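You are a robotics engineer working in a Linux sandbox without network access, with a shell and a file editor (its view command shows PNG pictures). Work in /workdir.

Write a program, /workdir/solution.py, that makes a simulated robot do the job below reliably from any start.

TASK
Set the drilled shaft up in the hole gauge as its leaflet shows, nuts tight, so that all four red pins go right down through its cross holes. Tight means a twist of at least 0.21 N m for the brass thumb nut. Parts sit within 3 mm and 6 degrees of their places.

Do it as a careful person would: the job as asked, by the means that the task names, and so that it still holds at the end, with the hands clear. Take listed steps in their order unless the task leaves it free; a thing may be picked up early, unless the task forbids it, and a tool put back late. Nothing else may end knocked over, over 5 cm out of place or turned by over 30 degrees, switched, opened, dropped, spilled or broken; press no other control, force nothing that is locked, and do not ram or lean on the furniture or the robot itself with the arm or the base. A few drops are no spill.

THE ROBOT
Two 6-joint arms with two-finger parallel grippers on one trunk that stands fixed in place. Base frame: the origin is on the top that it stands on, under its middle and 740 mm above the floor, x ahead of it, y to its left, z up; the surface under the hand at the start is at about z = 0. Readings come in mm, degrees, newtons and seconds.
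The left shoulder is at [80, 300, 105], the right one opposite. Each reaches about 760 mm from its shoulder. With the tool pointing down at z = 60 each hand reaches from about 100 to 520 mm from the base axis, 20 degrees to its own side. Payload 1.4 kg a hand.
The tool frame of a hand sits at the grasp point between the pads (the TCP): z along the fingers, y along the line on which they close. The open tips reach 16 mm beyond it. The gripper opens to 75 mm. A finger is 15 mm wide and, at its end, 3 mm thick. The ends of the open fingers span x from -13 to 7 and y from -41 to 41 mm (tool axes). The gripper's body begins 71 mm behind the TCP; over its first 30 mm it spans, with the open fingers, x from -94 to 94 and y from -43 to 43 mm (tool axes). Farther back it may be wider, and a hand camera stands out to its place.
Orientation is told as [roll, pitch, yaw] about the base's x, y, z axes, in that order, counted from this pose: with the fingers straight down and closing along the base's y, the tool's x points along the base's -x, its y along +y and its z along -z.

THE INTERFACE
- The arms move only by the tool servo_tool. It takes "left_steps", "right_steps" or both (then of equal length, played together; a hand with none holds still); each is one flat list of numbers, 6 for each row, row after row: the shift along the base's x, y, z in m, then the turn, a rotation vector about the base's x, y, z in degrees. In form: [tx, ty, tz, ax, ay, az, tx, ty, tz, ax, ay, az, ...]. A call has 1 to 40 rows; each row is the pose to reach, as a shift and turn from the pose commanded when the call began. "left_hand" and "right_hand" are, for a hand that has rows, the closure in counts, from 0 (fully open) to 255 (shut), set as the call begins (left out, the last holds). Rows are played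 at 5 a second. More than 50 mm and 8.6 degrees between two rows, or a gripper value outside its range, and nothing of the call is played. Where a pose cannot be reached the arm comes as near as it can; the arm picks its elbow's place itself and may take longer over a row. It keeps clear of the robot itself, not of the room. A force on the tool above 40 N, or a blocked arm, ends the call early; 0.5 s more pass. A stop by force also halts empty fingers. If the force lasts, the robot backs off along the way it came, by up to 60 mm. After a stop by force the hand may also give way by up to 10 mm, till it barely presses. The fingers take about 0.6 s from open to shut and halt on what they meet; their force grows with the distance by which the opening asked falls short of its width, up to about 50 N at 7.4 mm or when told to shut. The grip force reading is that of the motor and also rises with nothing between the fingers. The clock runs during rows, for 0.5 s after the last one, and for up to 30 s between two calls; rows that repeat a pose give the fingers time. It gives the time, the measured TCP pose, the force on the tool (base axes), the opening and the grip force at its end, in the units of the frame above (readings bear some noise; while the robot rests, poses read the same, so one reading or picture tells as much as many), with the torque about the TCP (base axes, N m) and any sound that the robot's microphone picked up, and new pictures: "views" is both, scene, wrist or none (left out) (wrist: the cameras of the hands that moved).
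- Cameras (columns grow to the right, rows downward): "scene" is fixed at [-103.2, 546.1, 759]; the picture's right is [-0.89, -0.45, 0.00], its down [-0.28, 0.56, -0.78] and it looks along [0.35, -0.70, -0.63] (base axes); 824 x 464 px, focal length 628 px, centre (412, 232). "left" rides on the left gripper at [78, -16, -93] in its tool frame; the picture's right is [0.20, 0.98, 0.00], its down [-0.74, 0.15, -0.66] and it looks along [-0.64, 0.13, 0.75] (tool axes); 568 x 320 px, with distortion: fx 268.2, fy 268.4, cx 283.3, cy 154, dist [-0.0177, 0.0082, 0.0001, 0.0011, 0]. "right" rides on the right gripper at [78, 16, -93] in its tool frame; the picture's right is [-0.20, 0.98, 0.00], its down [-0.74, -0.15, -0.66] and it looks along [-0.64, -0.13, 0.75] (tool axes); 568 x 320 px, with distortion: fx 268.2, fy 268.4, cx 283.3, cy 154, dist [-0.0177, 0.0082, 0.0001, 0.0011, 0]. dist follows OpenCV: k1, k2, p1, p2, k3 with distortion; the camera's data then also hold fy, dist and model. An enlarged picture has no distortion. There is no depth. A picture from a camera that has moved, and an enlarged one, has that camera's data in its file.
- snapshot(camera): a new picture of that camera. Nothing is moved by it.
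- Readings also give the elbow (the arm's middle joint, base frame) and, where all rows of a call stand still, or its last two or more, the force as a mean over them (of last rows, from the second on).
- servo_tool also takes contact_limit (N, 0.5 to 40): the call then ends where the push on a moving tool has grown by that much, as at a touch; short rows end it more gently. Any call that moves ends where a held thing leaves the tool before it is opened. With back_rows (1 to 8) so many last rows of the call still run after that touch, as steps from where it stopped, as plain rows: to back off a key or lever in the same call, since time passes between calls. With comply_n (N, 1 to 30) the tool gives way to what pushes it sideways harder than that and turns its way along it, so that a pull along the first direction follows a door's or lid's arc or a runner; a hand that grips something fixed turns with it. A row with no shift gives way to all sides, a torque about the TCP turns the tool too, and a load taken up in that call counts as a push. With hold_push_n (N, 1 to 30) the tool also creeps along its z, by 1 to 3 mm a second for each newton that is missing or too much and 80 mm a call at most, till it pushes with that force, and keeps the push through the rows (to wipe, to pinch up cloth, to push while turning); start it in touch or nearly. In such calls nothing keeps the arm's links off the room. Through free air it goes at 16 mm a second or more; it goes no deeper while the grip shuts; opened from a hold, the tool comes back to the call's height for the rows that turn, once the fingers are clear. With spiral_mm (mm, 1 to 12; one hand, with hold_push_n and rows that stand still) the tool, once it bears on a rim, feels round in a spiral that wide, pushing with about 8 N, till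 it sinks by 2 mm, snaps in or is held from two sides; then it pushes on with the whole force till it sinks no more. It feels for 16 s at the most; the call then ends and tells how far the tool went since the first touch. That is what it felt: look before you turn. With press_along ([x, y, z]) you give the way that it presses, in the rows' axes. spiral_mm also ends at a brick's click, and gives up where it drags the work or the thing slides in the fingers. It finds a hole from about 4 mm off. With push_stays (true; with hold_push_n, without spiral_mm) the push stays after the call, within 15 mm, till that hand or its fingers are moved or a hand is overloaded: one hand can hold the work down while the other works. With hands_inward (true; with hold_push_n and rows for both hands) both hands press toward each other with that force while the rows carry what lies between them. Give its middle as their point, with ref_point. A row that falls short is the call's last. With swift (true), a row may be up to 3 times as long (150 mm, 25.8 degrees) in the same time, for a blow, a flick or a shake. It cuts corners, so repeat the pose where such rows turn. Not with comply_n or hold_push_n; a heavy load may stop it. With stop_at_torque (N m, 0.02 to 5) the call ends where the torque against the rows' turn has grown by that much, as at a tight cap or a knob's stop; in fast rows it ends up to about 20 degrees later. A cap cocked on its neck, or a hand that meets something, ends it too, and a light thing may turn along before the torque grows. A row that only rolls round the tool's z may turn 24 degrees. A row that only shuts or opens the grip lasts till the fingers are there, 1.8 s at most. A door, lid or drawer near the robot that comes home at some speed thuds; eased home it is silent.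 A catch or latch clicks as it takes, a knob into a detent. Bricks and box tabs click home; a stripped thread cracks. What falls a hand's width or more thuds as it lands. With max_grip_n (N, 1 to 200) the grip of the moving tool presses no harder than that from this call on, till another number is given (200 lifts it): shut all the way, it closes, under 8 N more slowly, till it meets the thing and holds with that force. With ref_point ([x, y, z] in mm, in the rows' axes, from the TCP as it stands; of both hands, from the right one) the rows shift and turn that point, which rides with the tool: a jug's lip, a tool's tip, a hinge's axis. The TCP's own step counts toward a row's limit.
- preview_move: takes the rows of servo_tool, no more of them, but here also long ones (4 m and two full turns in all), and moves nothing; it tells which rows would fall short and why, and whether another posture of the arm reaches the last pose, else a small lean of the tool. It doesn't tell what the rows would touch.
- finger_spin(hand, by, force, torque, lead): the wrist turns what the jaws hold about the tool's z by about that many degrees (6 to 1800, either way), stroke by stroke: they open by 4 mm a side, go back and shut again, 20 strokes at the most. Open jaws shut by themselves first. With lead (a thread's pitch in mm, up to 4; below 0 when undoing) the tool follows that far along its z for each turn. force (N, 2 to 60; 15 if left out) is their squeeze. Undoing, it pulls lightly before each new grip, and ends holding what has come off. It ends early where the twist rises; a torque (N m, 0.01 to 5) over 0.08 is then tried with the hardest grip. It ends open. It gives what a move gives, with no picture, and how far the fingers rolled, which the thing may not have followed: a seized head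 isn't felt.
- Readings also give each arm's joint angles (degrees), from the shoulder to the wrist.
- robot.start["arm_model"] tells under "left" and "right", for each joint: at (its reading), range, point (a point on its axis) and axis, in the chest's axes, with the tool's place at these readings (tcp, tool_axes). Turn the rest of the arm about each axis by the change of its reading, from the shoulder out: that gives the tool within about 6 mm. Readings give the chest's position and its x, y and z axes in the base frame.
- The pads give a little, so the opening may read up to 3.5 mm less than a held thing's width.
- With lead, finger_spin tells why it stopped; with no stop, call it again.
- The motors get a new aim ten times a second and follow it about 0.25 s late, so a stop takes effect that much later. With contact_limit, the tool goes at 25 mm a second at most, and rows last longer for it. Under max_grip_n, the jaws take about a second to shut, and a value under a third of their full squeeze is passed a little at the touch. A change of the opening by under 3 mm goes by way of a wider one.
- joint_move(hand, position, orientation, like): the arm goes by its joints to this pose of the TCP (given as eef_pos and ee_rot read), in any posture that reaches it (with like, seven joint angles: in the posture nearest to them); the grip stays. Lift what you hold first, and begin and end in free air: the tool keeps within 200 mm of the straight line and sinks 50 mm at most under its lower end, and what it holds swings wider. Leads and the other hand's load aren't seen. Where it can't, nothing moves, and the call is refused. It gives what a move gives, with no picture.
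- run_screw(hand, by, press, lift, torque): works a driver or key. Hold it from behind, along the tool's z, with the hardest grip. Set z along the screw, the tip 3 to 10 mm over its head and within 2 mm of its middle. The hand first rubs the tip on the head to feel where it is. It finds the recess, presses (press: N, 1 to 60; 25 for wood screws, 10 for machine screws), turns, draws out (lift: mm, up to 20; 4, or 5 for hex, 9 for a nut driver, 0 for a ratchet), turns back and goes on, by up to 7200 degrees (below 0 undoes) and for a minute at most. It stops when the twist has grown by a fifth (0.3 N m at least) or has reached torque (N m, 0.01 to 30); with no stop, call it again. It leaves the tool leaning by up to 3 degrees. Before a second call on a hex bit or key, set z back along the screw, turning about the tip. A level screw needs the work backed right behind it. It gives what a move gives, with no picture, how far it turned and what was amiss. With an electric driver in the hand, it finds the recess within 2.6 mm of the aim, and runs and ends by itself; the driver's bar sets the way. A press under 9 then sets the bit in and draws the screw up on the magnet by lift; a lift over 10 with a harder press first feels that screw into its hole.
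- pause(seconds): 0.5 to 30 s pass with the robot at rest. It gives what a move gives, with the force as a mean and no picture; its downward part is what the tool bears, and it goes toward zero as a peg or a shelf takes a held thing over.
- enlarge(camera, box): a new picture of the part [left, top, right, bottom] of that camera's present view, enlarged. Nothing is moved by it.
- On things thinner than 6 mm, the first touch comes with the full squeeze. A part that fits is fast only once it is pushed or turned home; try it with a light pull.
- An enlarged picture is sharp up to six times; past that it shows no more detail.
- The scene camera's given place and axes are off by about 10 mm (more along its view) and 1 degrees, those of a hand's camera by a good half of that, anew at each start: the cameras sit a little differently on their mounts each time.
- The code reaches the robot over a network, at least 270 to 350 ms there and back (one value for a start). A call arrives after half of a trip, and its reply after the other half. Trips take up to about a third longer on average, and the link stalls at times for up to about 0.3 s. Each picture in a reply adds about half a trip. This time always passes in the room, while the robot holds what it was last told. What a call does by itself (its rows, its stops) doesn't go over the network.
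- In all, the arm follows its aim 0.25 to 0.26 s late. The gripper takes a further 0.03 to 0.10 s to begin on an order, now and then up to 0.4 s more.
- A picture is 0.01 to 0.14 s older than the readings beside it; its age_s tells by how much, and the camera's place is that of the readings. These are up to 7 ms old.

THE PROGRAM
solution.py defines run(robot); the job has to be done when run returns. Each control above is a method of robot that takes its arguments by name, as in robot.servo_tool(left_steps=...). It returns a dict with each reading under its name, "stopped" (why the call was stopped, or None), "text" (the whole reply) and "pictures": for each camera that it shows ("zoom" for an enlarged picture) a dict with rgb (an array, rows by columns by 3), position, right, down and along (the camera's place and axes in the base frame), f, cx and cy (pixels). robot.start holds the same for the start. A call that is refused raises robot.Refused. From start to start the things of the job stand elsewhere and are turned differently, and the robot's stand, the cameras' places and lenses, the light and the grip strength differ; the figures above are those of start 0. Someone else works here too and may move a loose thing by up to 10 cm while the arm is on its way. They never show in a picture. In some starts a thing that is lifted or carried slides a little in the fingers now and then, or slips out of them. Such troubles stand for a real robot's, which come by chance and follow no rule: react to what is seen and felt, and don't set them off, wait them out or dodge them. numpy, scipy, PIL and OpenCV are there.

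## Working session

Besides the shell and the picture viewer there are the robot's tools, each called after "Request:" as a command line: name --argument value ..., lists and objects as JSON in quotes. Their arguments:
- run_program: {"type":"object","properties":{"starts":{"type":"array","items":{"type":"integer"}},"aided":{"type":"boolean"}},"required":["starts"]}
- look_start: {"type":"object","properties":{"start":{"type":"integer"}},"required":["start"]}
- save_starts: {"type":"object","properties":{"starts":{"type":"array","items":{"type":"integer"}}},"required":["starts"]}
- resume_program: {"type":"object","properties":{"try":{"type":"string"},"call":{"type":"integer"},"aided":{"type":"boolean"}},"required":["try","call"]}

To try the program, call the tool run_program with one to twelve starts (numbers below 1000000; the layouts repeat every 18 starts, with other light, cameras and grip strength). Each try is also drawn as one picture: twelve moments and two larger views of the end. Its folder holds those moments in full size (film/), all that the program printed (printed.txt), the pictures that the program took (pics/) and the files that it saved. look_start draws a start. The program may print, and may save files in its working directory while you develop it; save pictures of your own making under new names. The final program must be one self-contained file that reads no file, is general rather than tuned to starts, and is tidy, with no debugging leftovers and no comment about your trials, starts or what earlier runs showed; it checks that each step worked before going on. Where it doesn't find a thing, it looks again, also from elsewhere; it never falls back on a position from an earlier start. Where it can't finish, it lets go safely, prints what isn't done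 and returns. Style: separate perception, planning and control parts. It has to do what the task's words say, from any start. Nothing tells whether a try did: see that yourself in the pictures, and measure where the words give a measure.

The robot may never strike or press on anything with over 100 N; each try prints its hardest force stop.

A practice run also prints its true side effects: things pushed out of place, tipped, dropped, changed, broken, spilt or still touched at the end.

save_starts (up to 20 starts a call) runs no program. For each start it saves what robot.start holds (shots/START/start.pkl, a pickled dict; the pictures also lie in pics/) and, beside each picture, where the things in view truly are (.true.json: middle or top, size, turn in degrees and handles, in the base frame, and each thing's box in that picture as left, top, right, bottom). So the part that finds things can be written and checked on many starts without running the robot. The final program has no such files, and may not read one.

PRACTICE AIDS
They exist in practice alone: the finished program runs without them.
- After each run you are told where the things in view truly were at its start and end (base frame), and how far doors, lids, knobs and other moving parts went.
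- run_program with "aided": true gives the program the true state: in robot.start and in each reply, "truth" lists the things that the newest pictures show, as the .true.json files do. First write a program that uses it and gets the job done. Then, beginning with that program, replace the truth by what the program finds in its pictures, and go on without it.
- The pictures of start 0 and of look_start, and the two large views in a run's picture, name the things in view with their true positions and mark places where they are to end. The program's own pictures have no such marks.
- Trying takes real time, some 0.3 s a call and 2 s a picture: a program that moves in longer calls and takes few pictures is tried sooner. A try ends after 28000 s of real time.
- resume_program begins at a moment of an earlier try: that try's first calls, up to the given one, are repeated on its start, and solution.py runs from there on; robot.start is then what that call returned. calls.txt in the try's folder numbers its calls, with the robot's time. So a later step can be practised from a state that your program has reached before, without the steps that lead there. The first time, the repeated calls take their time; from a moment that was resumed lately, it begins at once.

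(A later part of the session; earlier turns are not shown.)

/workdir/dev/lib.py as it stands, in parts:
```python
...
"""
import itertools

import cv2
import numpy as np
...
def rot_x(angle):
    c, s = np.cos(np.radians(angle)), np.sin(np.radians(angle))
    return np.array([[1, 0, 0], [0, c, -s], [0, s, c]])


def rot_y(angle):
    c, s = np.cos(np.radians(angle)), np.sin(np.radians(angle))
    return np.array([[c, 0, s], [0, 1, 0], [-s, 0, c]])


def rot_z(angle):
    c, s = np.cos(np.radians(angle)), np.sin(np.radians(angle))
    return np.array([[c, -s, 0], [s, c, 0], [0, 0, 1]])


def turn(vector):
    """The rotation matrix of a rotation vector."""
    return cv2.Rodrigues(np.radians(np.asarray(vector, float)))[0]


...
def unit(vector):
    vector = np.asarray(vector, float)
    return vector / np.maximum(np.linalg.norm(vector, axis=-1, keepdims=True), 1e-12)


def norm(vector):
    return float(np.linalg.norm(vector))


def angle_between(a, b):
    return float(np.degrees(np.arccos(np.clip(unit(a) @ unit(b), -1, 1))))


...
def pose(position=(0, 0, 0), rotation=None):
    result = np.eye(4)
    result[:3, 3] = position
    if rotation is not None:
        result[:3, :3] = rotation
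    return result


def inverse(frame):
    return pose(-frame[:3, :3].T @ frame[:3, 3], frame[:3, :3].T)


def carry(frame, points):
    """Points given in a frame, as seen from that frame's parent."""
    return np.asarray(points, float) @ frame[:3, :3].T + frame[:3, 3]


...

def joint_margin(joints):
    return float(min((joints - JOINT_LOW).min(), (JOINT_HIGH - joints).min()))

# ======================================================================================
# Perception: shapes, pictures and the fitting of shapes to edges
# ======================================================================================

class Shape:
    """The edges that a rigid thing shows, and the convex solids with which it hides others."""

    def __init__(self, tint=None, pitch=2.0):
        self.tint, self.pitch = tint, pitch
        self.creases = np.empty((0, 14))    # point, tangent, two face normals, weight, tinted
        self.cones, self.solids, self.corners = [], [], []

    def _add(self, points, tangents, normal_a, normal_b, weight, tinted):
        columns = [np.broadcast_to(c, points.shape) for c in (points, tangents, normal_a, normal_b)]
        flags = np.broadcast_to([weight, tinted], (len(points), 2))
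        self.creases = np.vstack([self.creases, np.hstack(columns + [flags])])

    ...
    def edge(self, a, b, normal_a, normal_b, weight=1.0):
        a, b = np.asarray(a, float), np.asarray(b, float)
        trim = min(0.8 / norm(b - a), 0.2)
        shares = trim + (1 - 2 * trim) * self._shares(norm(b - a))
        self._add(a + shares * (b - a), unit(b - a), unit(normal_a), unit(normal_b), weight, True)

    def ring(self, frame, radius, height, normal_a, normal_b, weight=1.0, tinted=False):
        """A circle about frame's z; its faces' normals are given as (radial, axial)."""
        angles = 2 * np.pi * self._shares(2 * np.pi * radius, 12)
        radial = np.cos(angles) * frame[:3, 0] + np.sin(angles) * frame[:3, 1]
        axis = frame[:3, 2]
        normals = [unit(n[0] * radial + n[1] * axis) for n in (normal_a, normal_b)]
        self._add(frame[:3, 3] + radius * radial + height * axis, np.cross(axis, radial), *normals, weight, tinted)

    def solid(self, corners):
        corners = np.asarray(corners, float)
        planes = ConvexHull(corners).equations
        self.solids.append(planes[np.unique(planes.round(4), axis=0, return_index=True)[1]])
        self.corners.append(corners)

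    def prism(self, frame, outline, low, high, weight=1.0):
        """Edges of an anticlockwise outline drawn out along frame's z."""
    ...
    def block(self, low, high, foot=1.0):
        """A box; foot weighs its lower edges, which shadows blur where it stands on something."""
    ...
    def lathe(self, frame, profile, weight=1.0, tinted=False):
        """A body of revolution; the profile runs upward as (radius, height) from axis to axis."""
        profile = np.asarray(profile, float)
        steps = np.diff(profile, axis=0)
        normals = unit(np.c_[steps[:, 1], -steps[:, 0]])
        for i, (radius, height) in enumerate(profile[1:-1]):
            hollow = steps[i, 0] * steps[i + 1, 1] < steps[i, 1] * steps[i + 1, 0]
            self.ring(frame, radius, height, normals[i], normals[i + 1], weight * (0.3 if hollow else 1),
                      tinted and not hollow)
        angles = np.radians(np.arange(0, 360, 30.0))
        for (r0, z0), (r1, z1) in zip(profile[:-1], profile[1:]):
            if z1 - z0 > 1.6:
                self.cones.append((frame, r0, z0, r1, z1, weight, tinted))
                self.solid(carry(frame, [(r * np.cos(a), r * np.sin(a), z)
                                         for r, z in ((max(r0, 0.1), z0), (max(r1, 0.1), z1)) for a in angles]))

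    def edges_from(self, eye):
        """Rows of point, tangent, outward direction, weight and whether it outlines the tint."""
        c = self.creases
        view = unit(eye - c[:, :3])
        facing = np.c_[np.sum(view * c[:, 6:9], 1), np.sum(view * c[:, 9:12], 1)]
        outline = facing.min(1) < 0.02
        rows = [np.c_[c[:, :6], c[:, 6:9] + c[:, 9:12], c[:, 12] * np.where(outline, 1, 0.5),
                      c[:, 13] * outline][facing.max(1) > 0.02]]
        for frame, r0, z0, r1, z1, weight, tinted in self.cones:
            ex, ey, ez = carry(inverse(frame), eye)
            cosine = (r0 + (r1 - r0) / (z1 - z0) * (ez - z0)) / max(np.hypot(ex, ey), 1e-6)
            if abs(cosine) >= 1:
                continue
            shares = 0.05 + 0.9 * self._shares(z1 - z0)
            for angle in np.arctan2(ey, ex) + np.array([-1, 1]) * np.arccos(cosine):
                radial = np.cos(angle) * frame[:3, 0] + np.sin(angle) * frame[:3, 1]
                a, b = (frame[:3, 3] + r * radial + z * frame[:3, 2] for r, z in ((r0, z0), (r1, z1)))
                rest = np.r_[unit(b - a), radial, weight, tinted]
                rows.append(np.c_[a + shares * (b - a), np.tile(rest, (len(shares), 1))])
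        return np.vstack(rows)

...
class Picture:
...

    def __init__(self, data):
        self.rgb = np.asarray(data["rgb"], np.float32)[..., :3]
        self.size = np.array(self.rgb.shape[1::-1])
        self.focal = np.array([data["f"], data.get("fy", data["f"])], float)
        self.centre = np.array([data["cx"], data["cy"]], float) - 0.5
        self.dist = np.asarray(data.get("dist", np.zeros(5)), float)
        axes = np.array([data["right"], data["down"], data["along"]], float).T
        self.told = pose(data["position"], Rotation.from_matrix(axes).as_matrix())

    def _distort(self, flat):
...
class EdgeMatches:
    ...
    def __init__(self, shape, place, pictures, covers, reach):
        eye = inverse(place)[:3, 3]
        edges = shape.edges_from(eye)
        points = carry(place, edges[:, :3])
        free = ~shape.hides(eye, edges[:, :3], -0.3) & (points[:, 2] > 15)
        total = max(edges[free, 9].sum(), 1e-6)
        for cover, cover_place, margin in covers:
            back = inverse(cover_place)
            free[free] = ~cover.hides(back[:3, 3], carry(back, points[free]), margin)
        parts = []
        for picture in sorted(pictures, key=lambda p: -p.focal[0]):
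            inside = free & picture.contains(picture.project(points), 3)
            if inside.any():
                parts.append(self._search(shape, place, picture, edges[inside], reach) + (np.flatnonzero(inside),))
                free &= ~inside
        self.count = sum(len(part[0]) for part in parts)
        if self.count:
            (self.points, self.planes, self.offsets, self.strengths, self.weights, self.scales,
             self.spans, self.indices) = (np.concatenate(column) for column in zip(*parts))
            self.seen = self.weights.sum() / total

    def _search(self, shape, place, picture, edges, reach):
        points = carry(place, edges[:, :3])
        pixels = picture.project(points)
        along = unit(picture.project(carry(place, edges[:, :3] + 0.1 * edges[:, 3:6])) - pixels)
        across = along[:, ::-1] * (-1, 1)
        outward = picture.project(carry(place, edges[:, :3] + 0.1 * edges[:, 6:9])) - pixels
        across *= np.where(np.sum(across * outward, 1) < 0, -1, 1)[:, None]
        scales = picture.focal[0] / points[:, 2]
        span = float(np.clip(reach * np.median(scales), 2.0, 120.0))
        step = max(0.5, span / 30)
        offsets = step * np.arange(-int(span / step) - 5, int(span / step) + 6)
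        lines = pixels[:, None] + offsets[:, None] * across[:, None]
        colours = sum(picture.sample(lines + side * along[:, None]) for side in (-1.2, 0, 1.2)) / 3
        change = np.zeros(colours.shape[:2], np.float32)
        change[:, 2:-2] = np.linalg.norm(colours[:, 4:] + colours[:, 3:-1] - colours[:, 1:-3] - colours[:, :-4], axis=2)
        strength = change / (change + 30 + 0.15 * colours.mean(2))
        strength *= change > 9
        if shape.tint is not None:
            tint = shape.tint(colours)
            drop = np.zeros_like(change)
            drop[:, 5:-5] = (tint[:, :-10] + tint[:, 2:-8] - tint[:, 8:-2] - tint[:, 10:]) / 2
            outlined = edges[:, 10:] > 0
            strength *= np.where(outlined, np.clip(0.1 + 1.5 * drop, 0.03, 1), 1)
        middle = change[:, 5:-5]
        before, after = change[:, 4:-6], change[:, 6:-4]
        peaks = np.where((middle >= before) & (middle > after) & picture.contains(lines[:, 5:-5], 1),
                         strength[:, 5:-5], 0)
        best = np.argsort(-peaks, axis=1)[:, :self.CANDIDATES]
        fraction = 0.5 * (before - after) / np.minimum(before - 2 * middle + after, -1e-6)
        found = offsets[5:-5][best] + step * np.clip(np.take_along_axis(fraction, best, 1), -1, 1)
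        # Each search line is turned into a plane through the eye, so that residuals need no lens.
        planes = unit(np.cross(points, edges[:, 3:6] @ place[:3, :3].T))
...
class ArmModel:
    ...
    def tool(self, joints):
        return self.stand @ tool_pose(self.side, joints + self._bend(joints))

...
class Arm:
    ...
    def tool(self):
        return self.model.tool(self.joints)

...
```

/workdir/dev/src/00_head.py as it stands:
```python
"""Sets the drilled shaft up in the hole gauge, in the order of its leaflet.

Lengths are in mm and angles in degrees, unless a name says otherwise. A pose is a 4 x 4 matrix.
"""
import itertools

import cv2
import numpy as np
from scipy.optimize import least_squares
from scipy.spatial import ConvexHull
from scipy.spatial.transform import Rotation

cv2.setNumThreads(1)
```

View /workdir/pics/a.png

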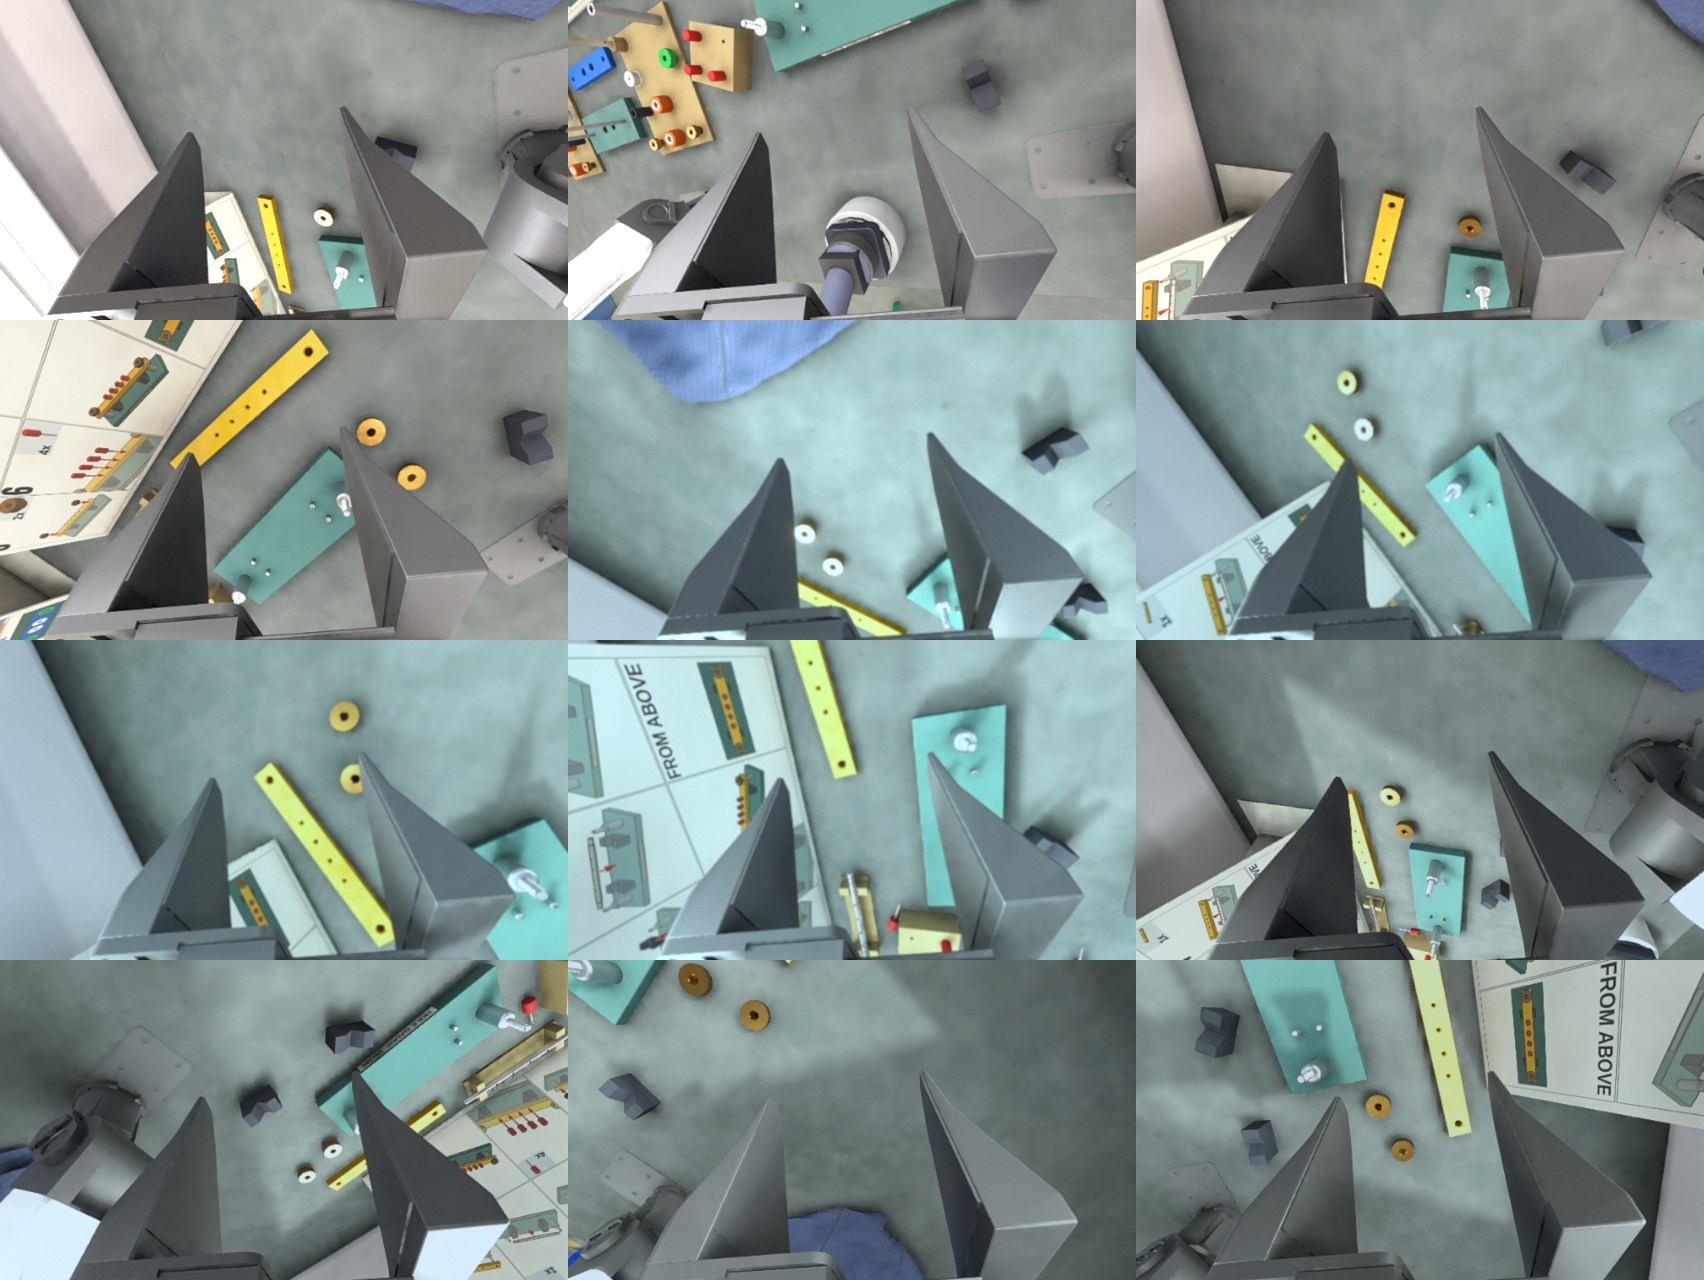

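```bash
cd /workdir/dev; python3 - <<'E'
import re
p='src/00_head.py';s=open(p).read()
s=s.replace("import itertools\n","import itertools\nfrom collections import namedtuple\n");open(p,'w').write(s)
p='src/10_geometry.py';s=open(p).read()
s=s.replace("\n\n\n\ndef joint_margin","\n\n\ndef joint_margin").rstrip()+"\n\n"
s=s.replace('''def angle_between(a, b):''','''def ramp(value, low, high):
    return np.clip((value - low) / (high - low), 0, 1)


def angle_between(a, b):''')
open(p,'w').write(s)
p='src/20_shape.py';s=open(p).read()
s=s.replace('''class Shape:
    """The edges''','''def hues(colours):
    """Red less green and green less blue, in hundredths of the brightness."""
    r, g, b = np.moveaxis(colours, -1, 0)
    return 100 * (r - g) / (r + g + b + 30), 100 * (g - b) / (r + g + b + 30)


def teal(colours):
    return ramp(-hues(colours)[0], 2.5, 8)


def red(colours):
    warm, yellowish = hues(colours)
    return ramp(warm - np.abs(yellowish), 5, 13)


def yellow(colours):
    return ramp(hues(colours)[1], 1.5, 6)


def wood(colours):
    return ramp(hues(colours)[1], 1.2, 3.5) * ramp(-hues(colours)[1], -16, -12)


def slate(colours):
    warm, yellowish = hues(colours)
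    return ramp(-yellowish, 0.8, 2.2) * ramp(warm, -6, -3)


def bright(colours):
    return ramp(colours.mean(-1) / np.median(colours.mean(-1)), 1.15, 1.4)


def brass(colours):
    return np.maximum(yellow(colours), bright(colours))


OUTLINE_TINTS = [None, teal, red, yellow]


class Shape:
    """The edges''')
s=s.replace("self.tint, self.pitch = tint, pitch","self.tint, self.pitch = OUTLINE_TINTS.index(tint), pitch")
s=s.replace("two face normals, weight, tinted","two face normals, weight, tint")
s=s.replace("def _add(self","def add(self").replace("self._add(","self.add(")
s=s.replace("flags = np.broadcast_to([weight, tinted]","flags = np.broadcast_to([weight, tinted * self.tint]")
s=s.replace("self.cones.append((frame, r0, z0, r1, z1, weight, tinted))","self.cones.append((frame, r0, z0, r1, z1, weight, tinted * self.tint))")
s=s.replace("self.cones, self.solids, self.corners = [], [], []","self.cones, self.solids, self.corners = [], [], np.empty((0, 3))")
s=s.replace("        self.corners.append(corners)\n","        self.corners = np.vstack([self.corners, corners])\n")
s=s.replace('''    def edges_from(self, eye):
        """Rows of point, tangent, outward direction, weight and whether it outlines the tint."""''','''    def join(self, other, frame):
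        creases = other.creases.copy()
        creases[:, :12] = (creases[:, :12].reshape(-1, 3) @ frame[:3, :3].T).reshape(-1, 12)
        creases[:, :3] += frame[:3, 3]
        self.creases = np.vstack([self.creases, creases])
        self.cones += [(frame @ cone[0],) + cone[1:] for cone in other.cones]
        self.solids += [planes @ inverse(frame) for planes in other.solids]
        self.corners = np.vstack([self.corners, carry(frame, other.corners)])

    def edges_from(self, eye):
        """Rows of point, tangent, outward direction, weight and the tint that ends there."""''')
s=s.replace("for frame, r0, z0, r1, z1, weight, tinted in self.cones:","for frame, r0, z0, r1, z1, weight, tint in self.cones:").replace("rest = np.r_[unit(b - a), radial, weight, tinted]","rest = np.r_[unit(b - a), radial, weight, tint]")
s=s.replace('''    def __init__(self, data):
        self.rgb = np.asarray(data["rgb"], np.float32)[..., :3]
''','''    def __init__(self, data, cast=np.ones(3)):
        self.rgb = np.minimum(np.asarray(data["rgb"])[..., :3] / cast, 255 / max(cast)).astype(np.float32)
''')
s=s.replace('''        axes = np.array([data["right"], data["down"], data["along"]], float).T
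        self.told = pose(data["position"], Rotation.from_matrix(axes).as_matrix())
''','''
    def colour_cast(self):
        """The camera's colour gains, taking most of the picture for grey."""
        pixels = cv2.blur(self.rgb, (5, 5)).reshape(-1, 3)
        pixels = pixels[(pixels.min(1) > 25) & (pixels.max(1) < 245)]
        return np.median(pixels / pixels.mean(1, keepdims=True), axis=0)
''')
s=s.replace('''        if shape.tint is not None:
            tint = shape.tint(colours)
            drop = np.zeros_like(change)
            drop[:, 5:-5] = (tint[:, :-10] + tint[:, 2:-8] - tint[:, 8:-2] - tint[:, 10:]) / 2
            outlined = edges[:, 10:] > 0
            strength *= np.where(outlined, np.clip(0.1 + 1.5 * drop, 0.03, 1), 1)
''','''        for index in np.unique(edges[edges[:, 10] > 0, 10]):
            rows = edges[:, 10] == index
            tint = OUTLINE_TINTS[int(index)](colours[rows])
            drop = (tint[:, :-10] + tint[:, 2:-8] - tint[:, 8:-2] - tint[:, 10:]) / 2
            strength[rows, 5:-5] *= np.clip(0.15 + 1.5 * drop, 0.03, 1)
''')
s=s.replace("parts.append(self._search(shape, place, picture, edges[inside], reach) + (np.flatnonzero(inside),))","parts.append(self._search(place, picture, edges[inside], reach))")
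s=s.replace('''            (self.points, self.planes, self.offsets, self.strengths, self.weights, self.scales,
             self.spans, self.indices) = (np.concatenate(column) for column in zip(*parts))''','''            (self.points, self.planes, self.offsets, self.strengths, self.weights, self.scales,
             self.spans) = (np.concatenate(column) for column in zip(*parts))''')
s=s.replace("def _search(self, shape, place","def _search(self, place")
open(p,'w').write(s)
E
cat > src/30_parts.py <<'E'


# ======================================================================================
# The parts of the gauge: how they look, lie and may be gripped, and where they belong
# ======================================================================================

PLATE = 17.4                    # height of the base's top
BAR_LEVEL = PLATE + 35          # height of the posts
STUDS, DOWELS, PIN_HOLES = (101.1, -101.1), (61.2, -61.2), (39, 13, -13, -39)
ALONG_X = pose(rotation=np.array([Y, Z, X]).T)

# A way of lying: the pose, and the footprint (half sizes, at a level) that a tint fills then.
Lie = namedtuple("Lie", "pose tint level footprint yaws")
# The tool's pose in the part's frame, the width between the fingers and a penalty.
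Grip = namedtuple("Grip", "tool width cost")
# A place in the gauge: how far above it the part first touches, and the points that must meet.
Seat = namedtuple("Seat", "name kind pose entry feelers")


class Kind:
    """A kind of thing; twins are the turns after which it is the same as before."""

    def __init__(self, name, count, shape, boxes, lies, twins=(), grips=(), spheres=()):
        self.name, self.count, self.shape, self.boxes, self.lies = name, count, shape, boxes, lies
        self.twins = [pose(rotation=twin) for twin in twins]
        self.grips, self.spheres = grips, np.array(spheres, float)
        self.middle = (shape.corners.min(0) + shape.corners.max(0)) / 2
        self.size = float(np.linalg.norm(shape.corners - self.middle, axis=1).max())


def grip_at(bite, closing, tilt, width, place, cost=0.0):
    """A grip from above, tilted about its closing axis, with the point bite at place in the tool."""
    ahead = turn(np.multiply(closing, tilt)) @ -Z
    rotation = np.array([np.cross(closing, ahead), closing, ahead]).T
    return Grip(pose(bite - rotation @ place, rotation), width, cost)


def lying(middle, rotation, height):
    return pose((0, 0, height), rotation) @ pose(-np.asarray(middle, float))


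def make_base():
    shape = Shape(teal, 2.5)
    shape.block((-125, -44.85, 1.8), (125, 44.85, PLATE), 0.5)
    boxes = [((-125, -45, 0), (125, 45, PLATE), 0)]
    for x in STUDS:
        top = BAR_LEVEL + 24.2
        shape.lathe(pose((x, 0, 0)), [(0, PLATE), (10, PLATE), (10, BAR_LEVEL - 1.6), (8.4, BAR_LEVEL),
                                      (4, BAR_LEVEL), (4, top - 1), (3, top), (0, top)])
        boxes += [((x - 10, -10, 0), (x + 10, 10, BAR_LEVEL), 10), ((x - 4, -4, 0), (x + 4, 4, top), 4)]
    for x, y in itertools.product(DOWELS, (13, -13)):
        shape.lathe(pose((x, y, PLATE)), [(0, 0), (2.95, 0), (2.95, 8), (2.35, 8.6), (0, 8.6)])
        boxes.append(((x - 3, y - 3, 0), (x + 3, y + 3, PLATE + 8.6), 3))
    return Kind("base", 1, shape, boxes, [Lie(pose(), teal, 12, (125, 45), [0])])


def make_holder():
    shape = Shape(None, 2.5)
    shape.block((-40, -40, 0), (40, 40, 35), 0.5)
    return Kind("pin holder", 1, shape, [((-41, -41, 0), (41, 41, 35), 0)], [Lie(pose(), wood, 22, (42, 42), [0])])


def make_vee():
    shape = Shape(None, 1.5)
    half = [(0, 0), (23, 0), (23, 30), (11, 30), (0, 19)]
    shape.prism(ALONG_X, half[1:] + [(-y, z) for y, z in half[3:0:-1]], -10, 10)
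    for sign in (1, -1):
        shape.solid([(x, sign * y, z) for x in (-10, 10) for y, z in half])
    middle = 15 * Z
    lies = [Lie(lying(middle, rotation, height), slate, height, (15, 15), range(0, span, 30))
            for rotation, height, span in ((rot_x(0), 15, 180), (rot_y(90), 10, 360), (rot_x(90), 23, 360),
                                           (rot_x(180), 15, 180))]
    grips = [grip_at(middle, closing, tilt, width, (-2, 0, 8), cost)
             for closing, width, cost in ((Y, 46, 0), (X, 20, 3)) for tilt in range(-180, 180, 15)]
    spheres = [(x, y, z, 5) for x in (-6, 6) for y in (-19, -6, 6, 19) for z in (5, 25)]
    return Kind("vee block", 2, shape, [((-10, -23, 0), (10, 23, 30), 0)], lies, (rot_z(0), rot_z(180)), grips, spheres)


def make_shaft():
    shape = Shape(None, 2.5)
    half = [(5, 73.8), (4, 73.8), (4, 90), (0, 90)]
    shape.lathe(ALONG_X, [(r, -x) for r, x in half[::-1]] + half)
    angles = np.radians(np.arange(15, 360, 30.0))
    radial = np.c_[np.cos(angles), np.sin(angles), 0 * angles]
    for x, sign in itertools.product(PIN_HOLES, (1, -1)):
        rim = 1.6 * radial + np.sqrt(25 - (1.6 * radial[:, 1:2]) ** 2) * sign * Z
        outward = unit(rim * (0, 1, 1))
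        shape.add(rim + x * X, unit(np.cross(outward, radial)), outward, outward, 2, False)
    lies = [Lie(pose(21 * Z), wood, 12, (72, 20), [0]), Lie(pose(5 * Z), bright, 5, (90, 4), [0])]
    grips = [grip_at(0 * Z, Y, tilt, 10, (-2, 0, depth), cost) for tilt in (0, 15, -15) for depth, cost in ((6, 0), (11, 8))]
    grips = [Grip(pose(rotation=rot_x(roll)) @ grip.tool, 10, grip.cost) for grip in grips for roll in range(-90, 90, 10)]
    twins = [rot_z(yaw) @ rot_x(roll) for yaw in (0, 180) for roll in (0, 180)]
    return Kind("shaft", 1, shape, [((-90, -5, -5), (90, 5, 5), 0)], lies, twins, grips,
                [(x, 0, 0, 5) for x in np.linspace(-86, 86, 19)])


def make_bar():
    shape = Shape(yellow, 2.5)
    shape.prism(pose(), [(-116, -14), (116, -14), (116, 14), (-116, 14)], 0, 12)
    shape.solid(list(itertools.product((-116, 116), (-14, 14), (0, 10.3))))
    for x, radius in [(x, 1.78) for x in PIN_HOLES] + [(x, 4.28) for x in STUDS]:
        shape.ring(pose(x * X), radius + 1.4, 12, (0, 1), (-1, 1))
        shape.ring(pose(x * X), radius, 10.6, (-1, 1), (-1, 0))
    grips = [grip_at(6 * Z, Y, tilt, 28, (-1, 0, 9.5)) for tilt in (0, 10, -10, 20, -20)]
    return Kind("bar", 1, shape, [((-116, -14, 0), (116, 14, 12), 0)], [Lie(pose(), yellow, 9, (116, 14), [0])],
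                (rot_z(0), rot_z(180)), grips, [(x, y, 6, 6) for x in np.linspace(-111, 111, 21) for y in (-9, 9)])


def make_nut():
    shape = Shape(None, 1.5)
    shape.lathe(pose(), [(0, 7), (14.6, 7), (14.6, 16), (0, 16)])
    shape.lathe(pose(), [(0, 0), (8, 0), (8, 7), (0, 7)], 0.5)
    shape.ring(pose(), 4.9, 16, (0, 1), (-1, 1))
    shape.ring(pose(), 4.9, 0, (0, -1), (-1, -1))
    lies = [Lie(pose(), brass, 13, (14, 14), [0]), Lie(pose(16 * Z, rot_x(180)), brass, 8, (14, 14), [0])]
    grips = [grip_at(11.5 * Z, Y, tilt, 29.5, (0, 0, 7.5)) for tilt in (0, 15, -15, 30, -30)]
    spheres = [(9 * np.cos(a), 9 * np.sin(a), 11, 6) for a in np.arange(8) * np.pi / 4] + [(0, 0, 7, 7)]
    return Kind("thumb nut", 2, shape, [((-15, -15, 0), (15, 15, 16), 15)], lies,
                [rot_z(yaw) for yaw in range(0, 360, 15)], grips, spheres)


def make_pin():
    shape = Shape(red, 1.2)
    shape.lathe(pose(), [(0, 0), (6, 0), (7, 1), (7, 19), (6, 20), (0, 20)], tinted=True)
    shape.lathe(pose(), [(0, -30), (0.4, -30), (1.4, -25.6), (1.4, 0), (0, 0)], 0.5)
    lies = [Lie(pose(35 * Z), red, 46, (7, 7), [0]), Lie(lying(10 * Z, rot_y(90), 7), red, 7, (7, 7), range(0, 360, 30))]
    grips = [grip_at(10 * Z, Y, tilt, 14, (-1, 0, 7)) for tilt in (0, -15, 15, -30)]
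    grips += [grip_at(11 * Z, Y, tilt, 14, (-2, 0, 9.5)) for tilt in (-55, -62, -70, -90, 70, 90)]
    spheres = [(0, 0, z, 7) for z in (5, 15)] + [(0, 0, z, 2) for z in (-7, -14, -21, -28)]
    return Kind("pin", 4, shape, [((-7, -7, 0), (7, 7, 20), 7), ((-1.5, -1.5, -30), (1.5, 1.5, 0), 1.5)], lies,
                [rot_z(yaw) for yaw in range(0, 360, 15)], grips, spheres)


BASE, HOLDER, VEE, SHAFT, BAR, NUT, PIN = (
    make() for make in (make_base, make_holder, make_vee, make_shaft, make_bar, make_nut, make_pin))
LOOSE_KINDS = (HOLDER, BAR, SHAFT, VEE, NUT, PIN)
SHAFT_REST = ((-72, -20, -21), (72, 20, -12), 0), ((-72, -20, -21), (-50, 20, 2), 0), ((50, -20, -21), (72, 20, 2), 0)
SEATS = ([Seat("vee block %d" % (i + 1), VEE, pose((x, 0, PLATE)), 8.6, (13 * Y, -13 * Y)) for i, x in enumerate(DOWELS)]
         + [Seat("shaft", SHAFT, pose((0, 0, PLATE + 26.07)), 5, [(x, 0, z) for x in DOWELS for z in (-9, 9)]),
            Seat("bar", BAR, pose(BAR_LEVEL * Z), 24.2, [x * X for x in STUDS])]
         + [Seat("thumb nut %d" % (i + 1), NUT, pose((x, 0, BAR_LEVEL + 12)), 12.2, (0 * Z, 16 * Z))
            for i, x in enumerate(STUDS)]
         + [Seat("pin %d" % (i + 1), PIN, pose((x, 0, BAR_LEVEL + 12)), 30, (-30 * Z, -10 * Z))
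            for i, x in enumerate(PIN_HOLES)])
E
cat > build.py <<'E'
import glob,sys,re
src=''.join(open(f).read() for f in sorted(glob.glob('/workdir/dev/src/*.py'))).rstrip()+'\n'
open('/workdir/dev/lib.py','w').write(src)
final=''.join(l for l in src.splitlines(True) if '#DEV' not in l)
open('/workdir/dev/final.py','w').write(final)
E
python3 build.py; python3 -c "
from dbg import *
g=PIN.grips[4];print(g, inverse(g.tool)[:3,:3]@-Z)
print(VEE.grips[12])
"
```

```text
Grip(tool=array([[-0.57,  0.  ,  0.82, -8.93],
       [ 0.  ,  1.  ,  0.  ,  0.  ],
       [-0.82,  0.  , -0.57, 14.81],
       [ 0.  ,  0.  ,  0.  ,  1.  ]]), width=14, cost=0.0) [0.82 0.   0.57]
Grip(tool=array([[-1.,  0.,  0., -2.],
       [ 0.,  1.,  0.,  0.],
       [ 0.,  0., -1., 23.],
       [ 0.,  0.,  0.,  1.]]), width=46, cost=0)
```

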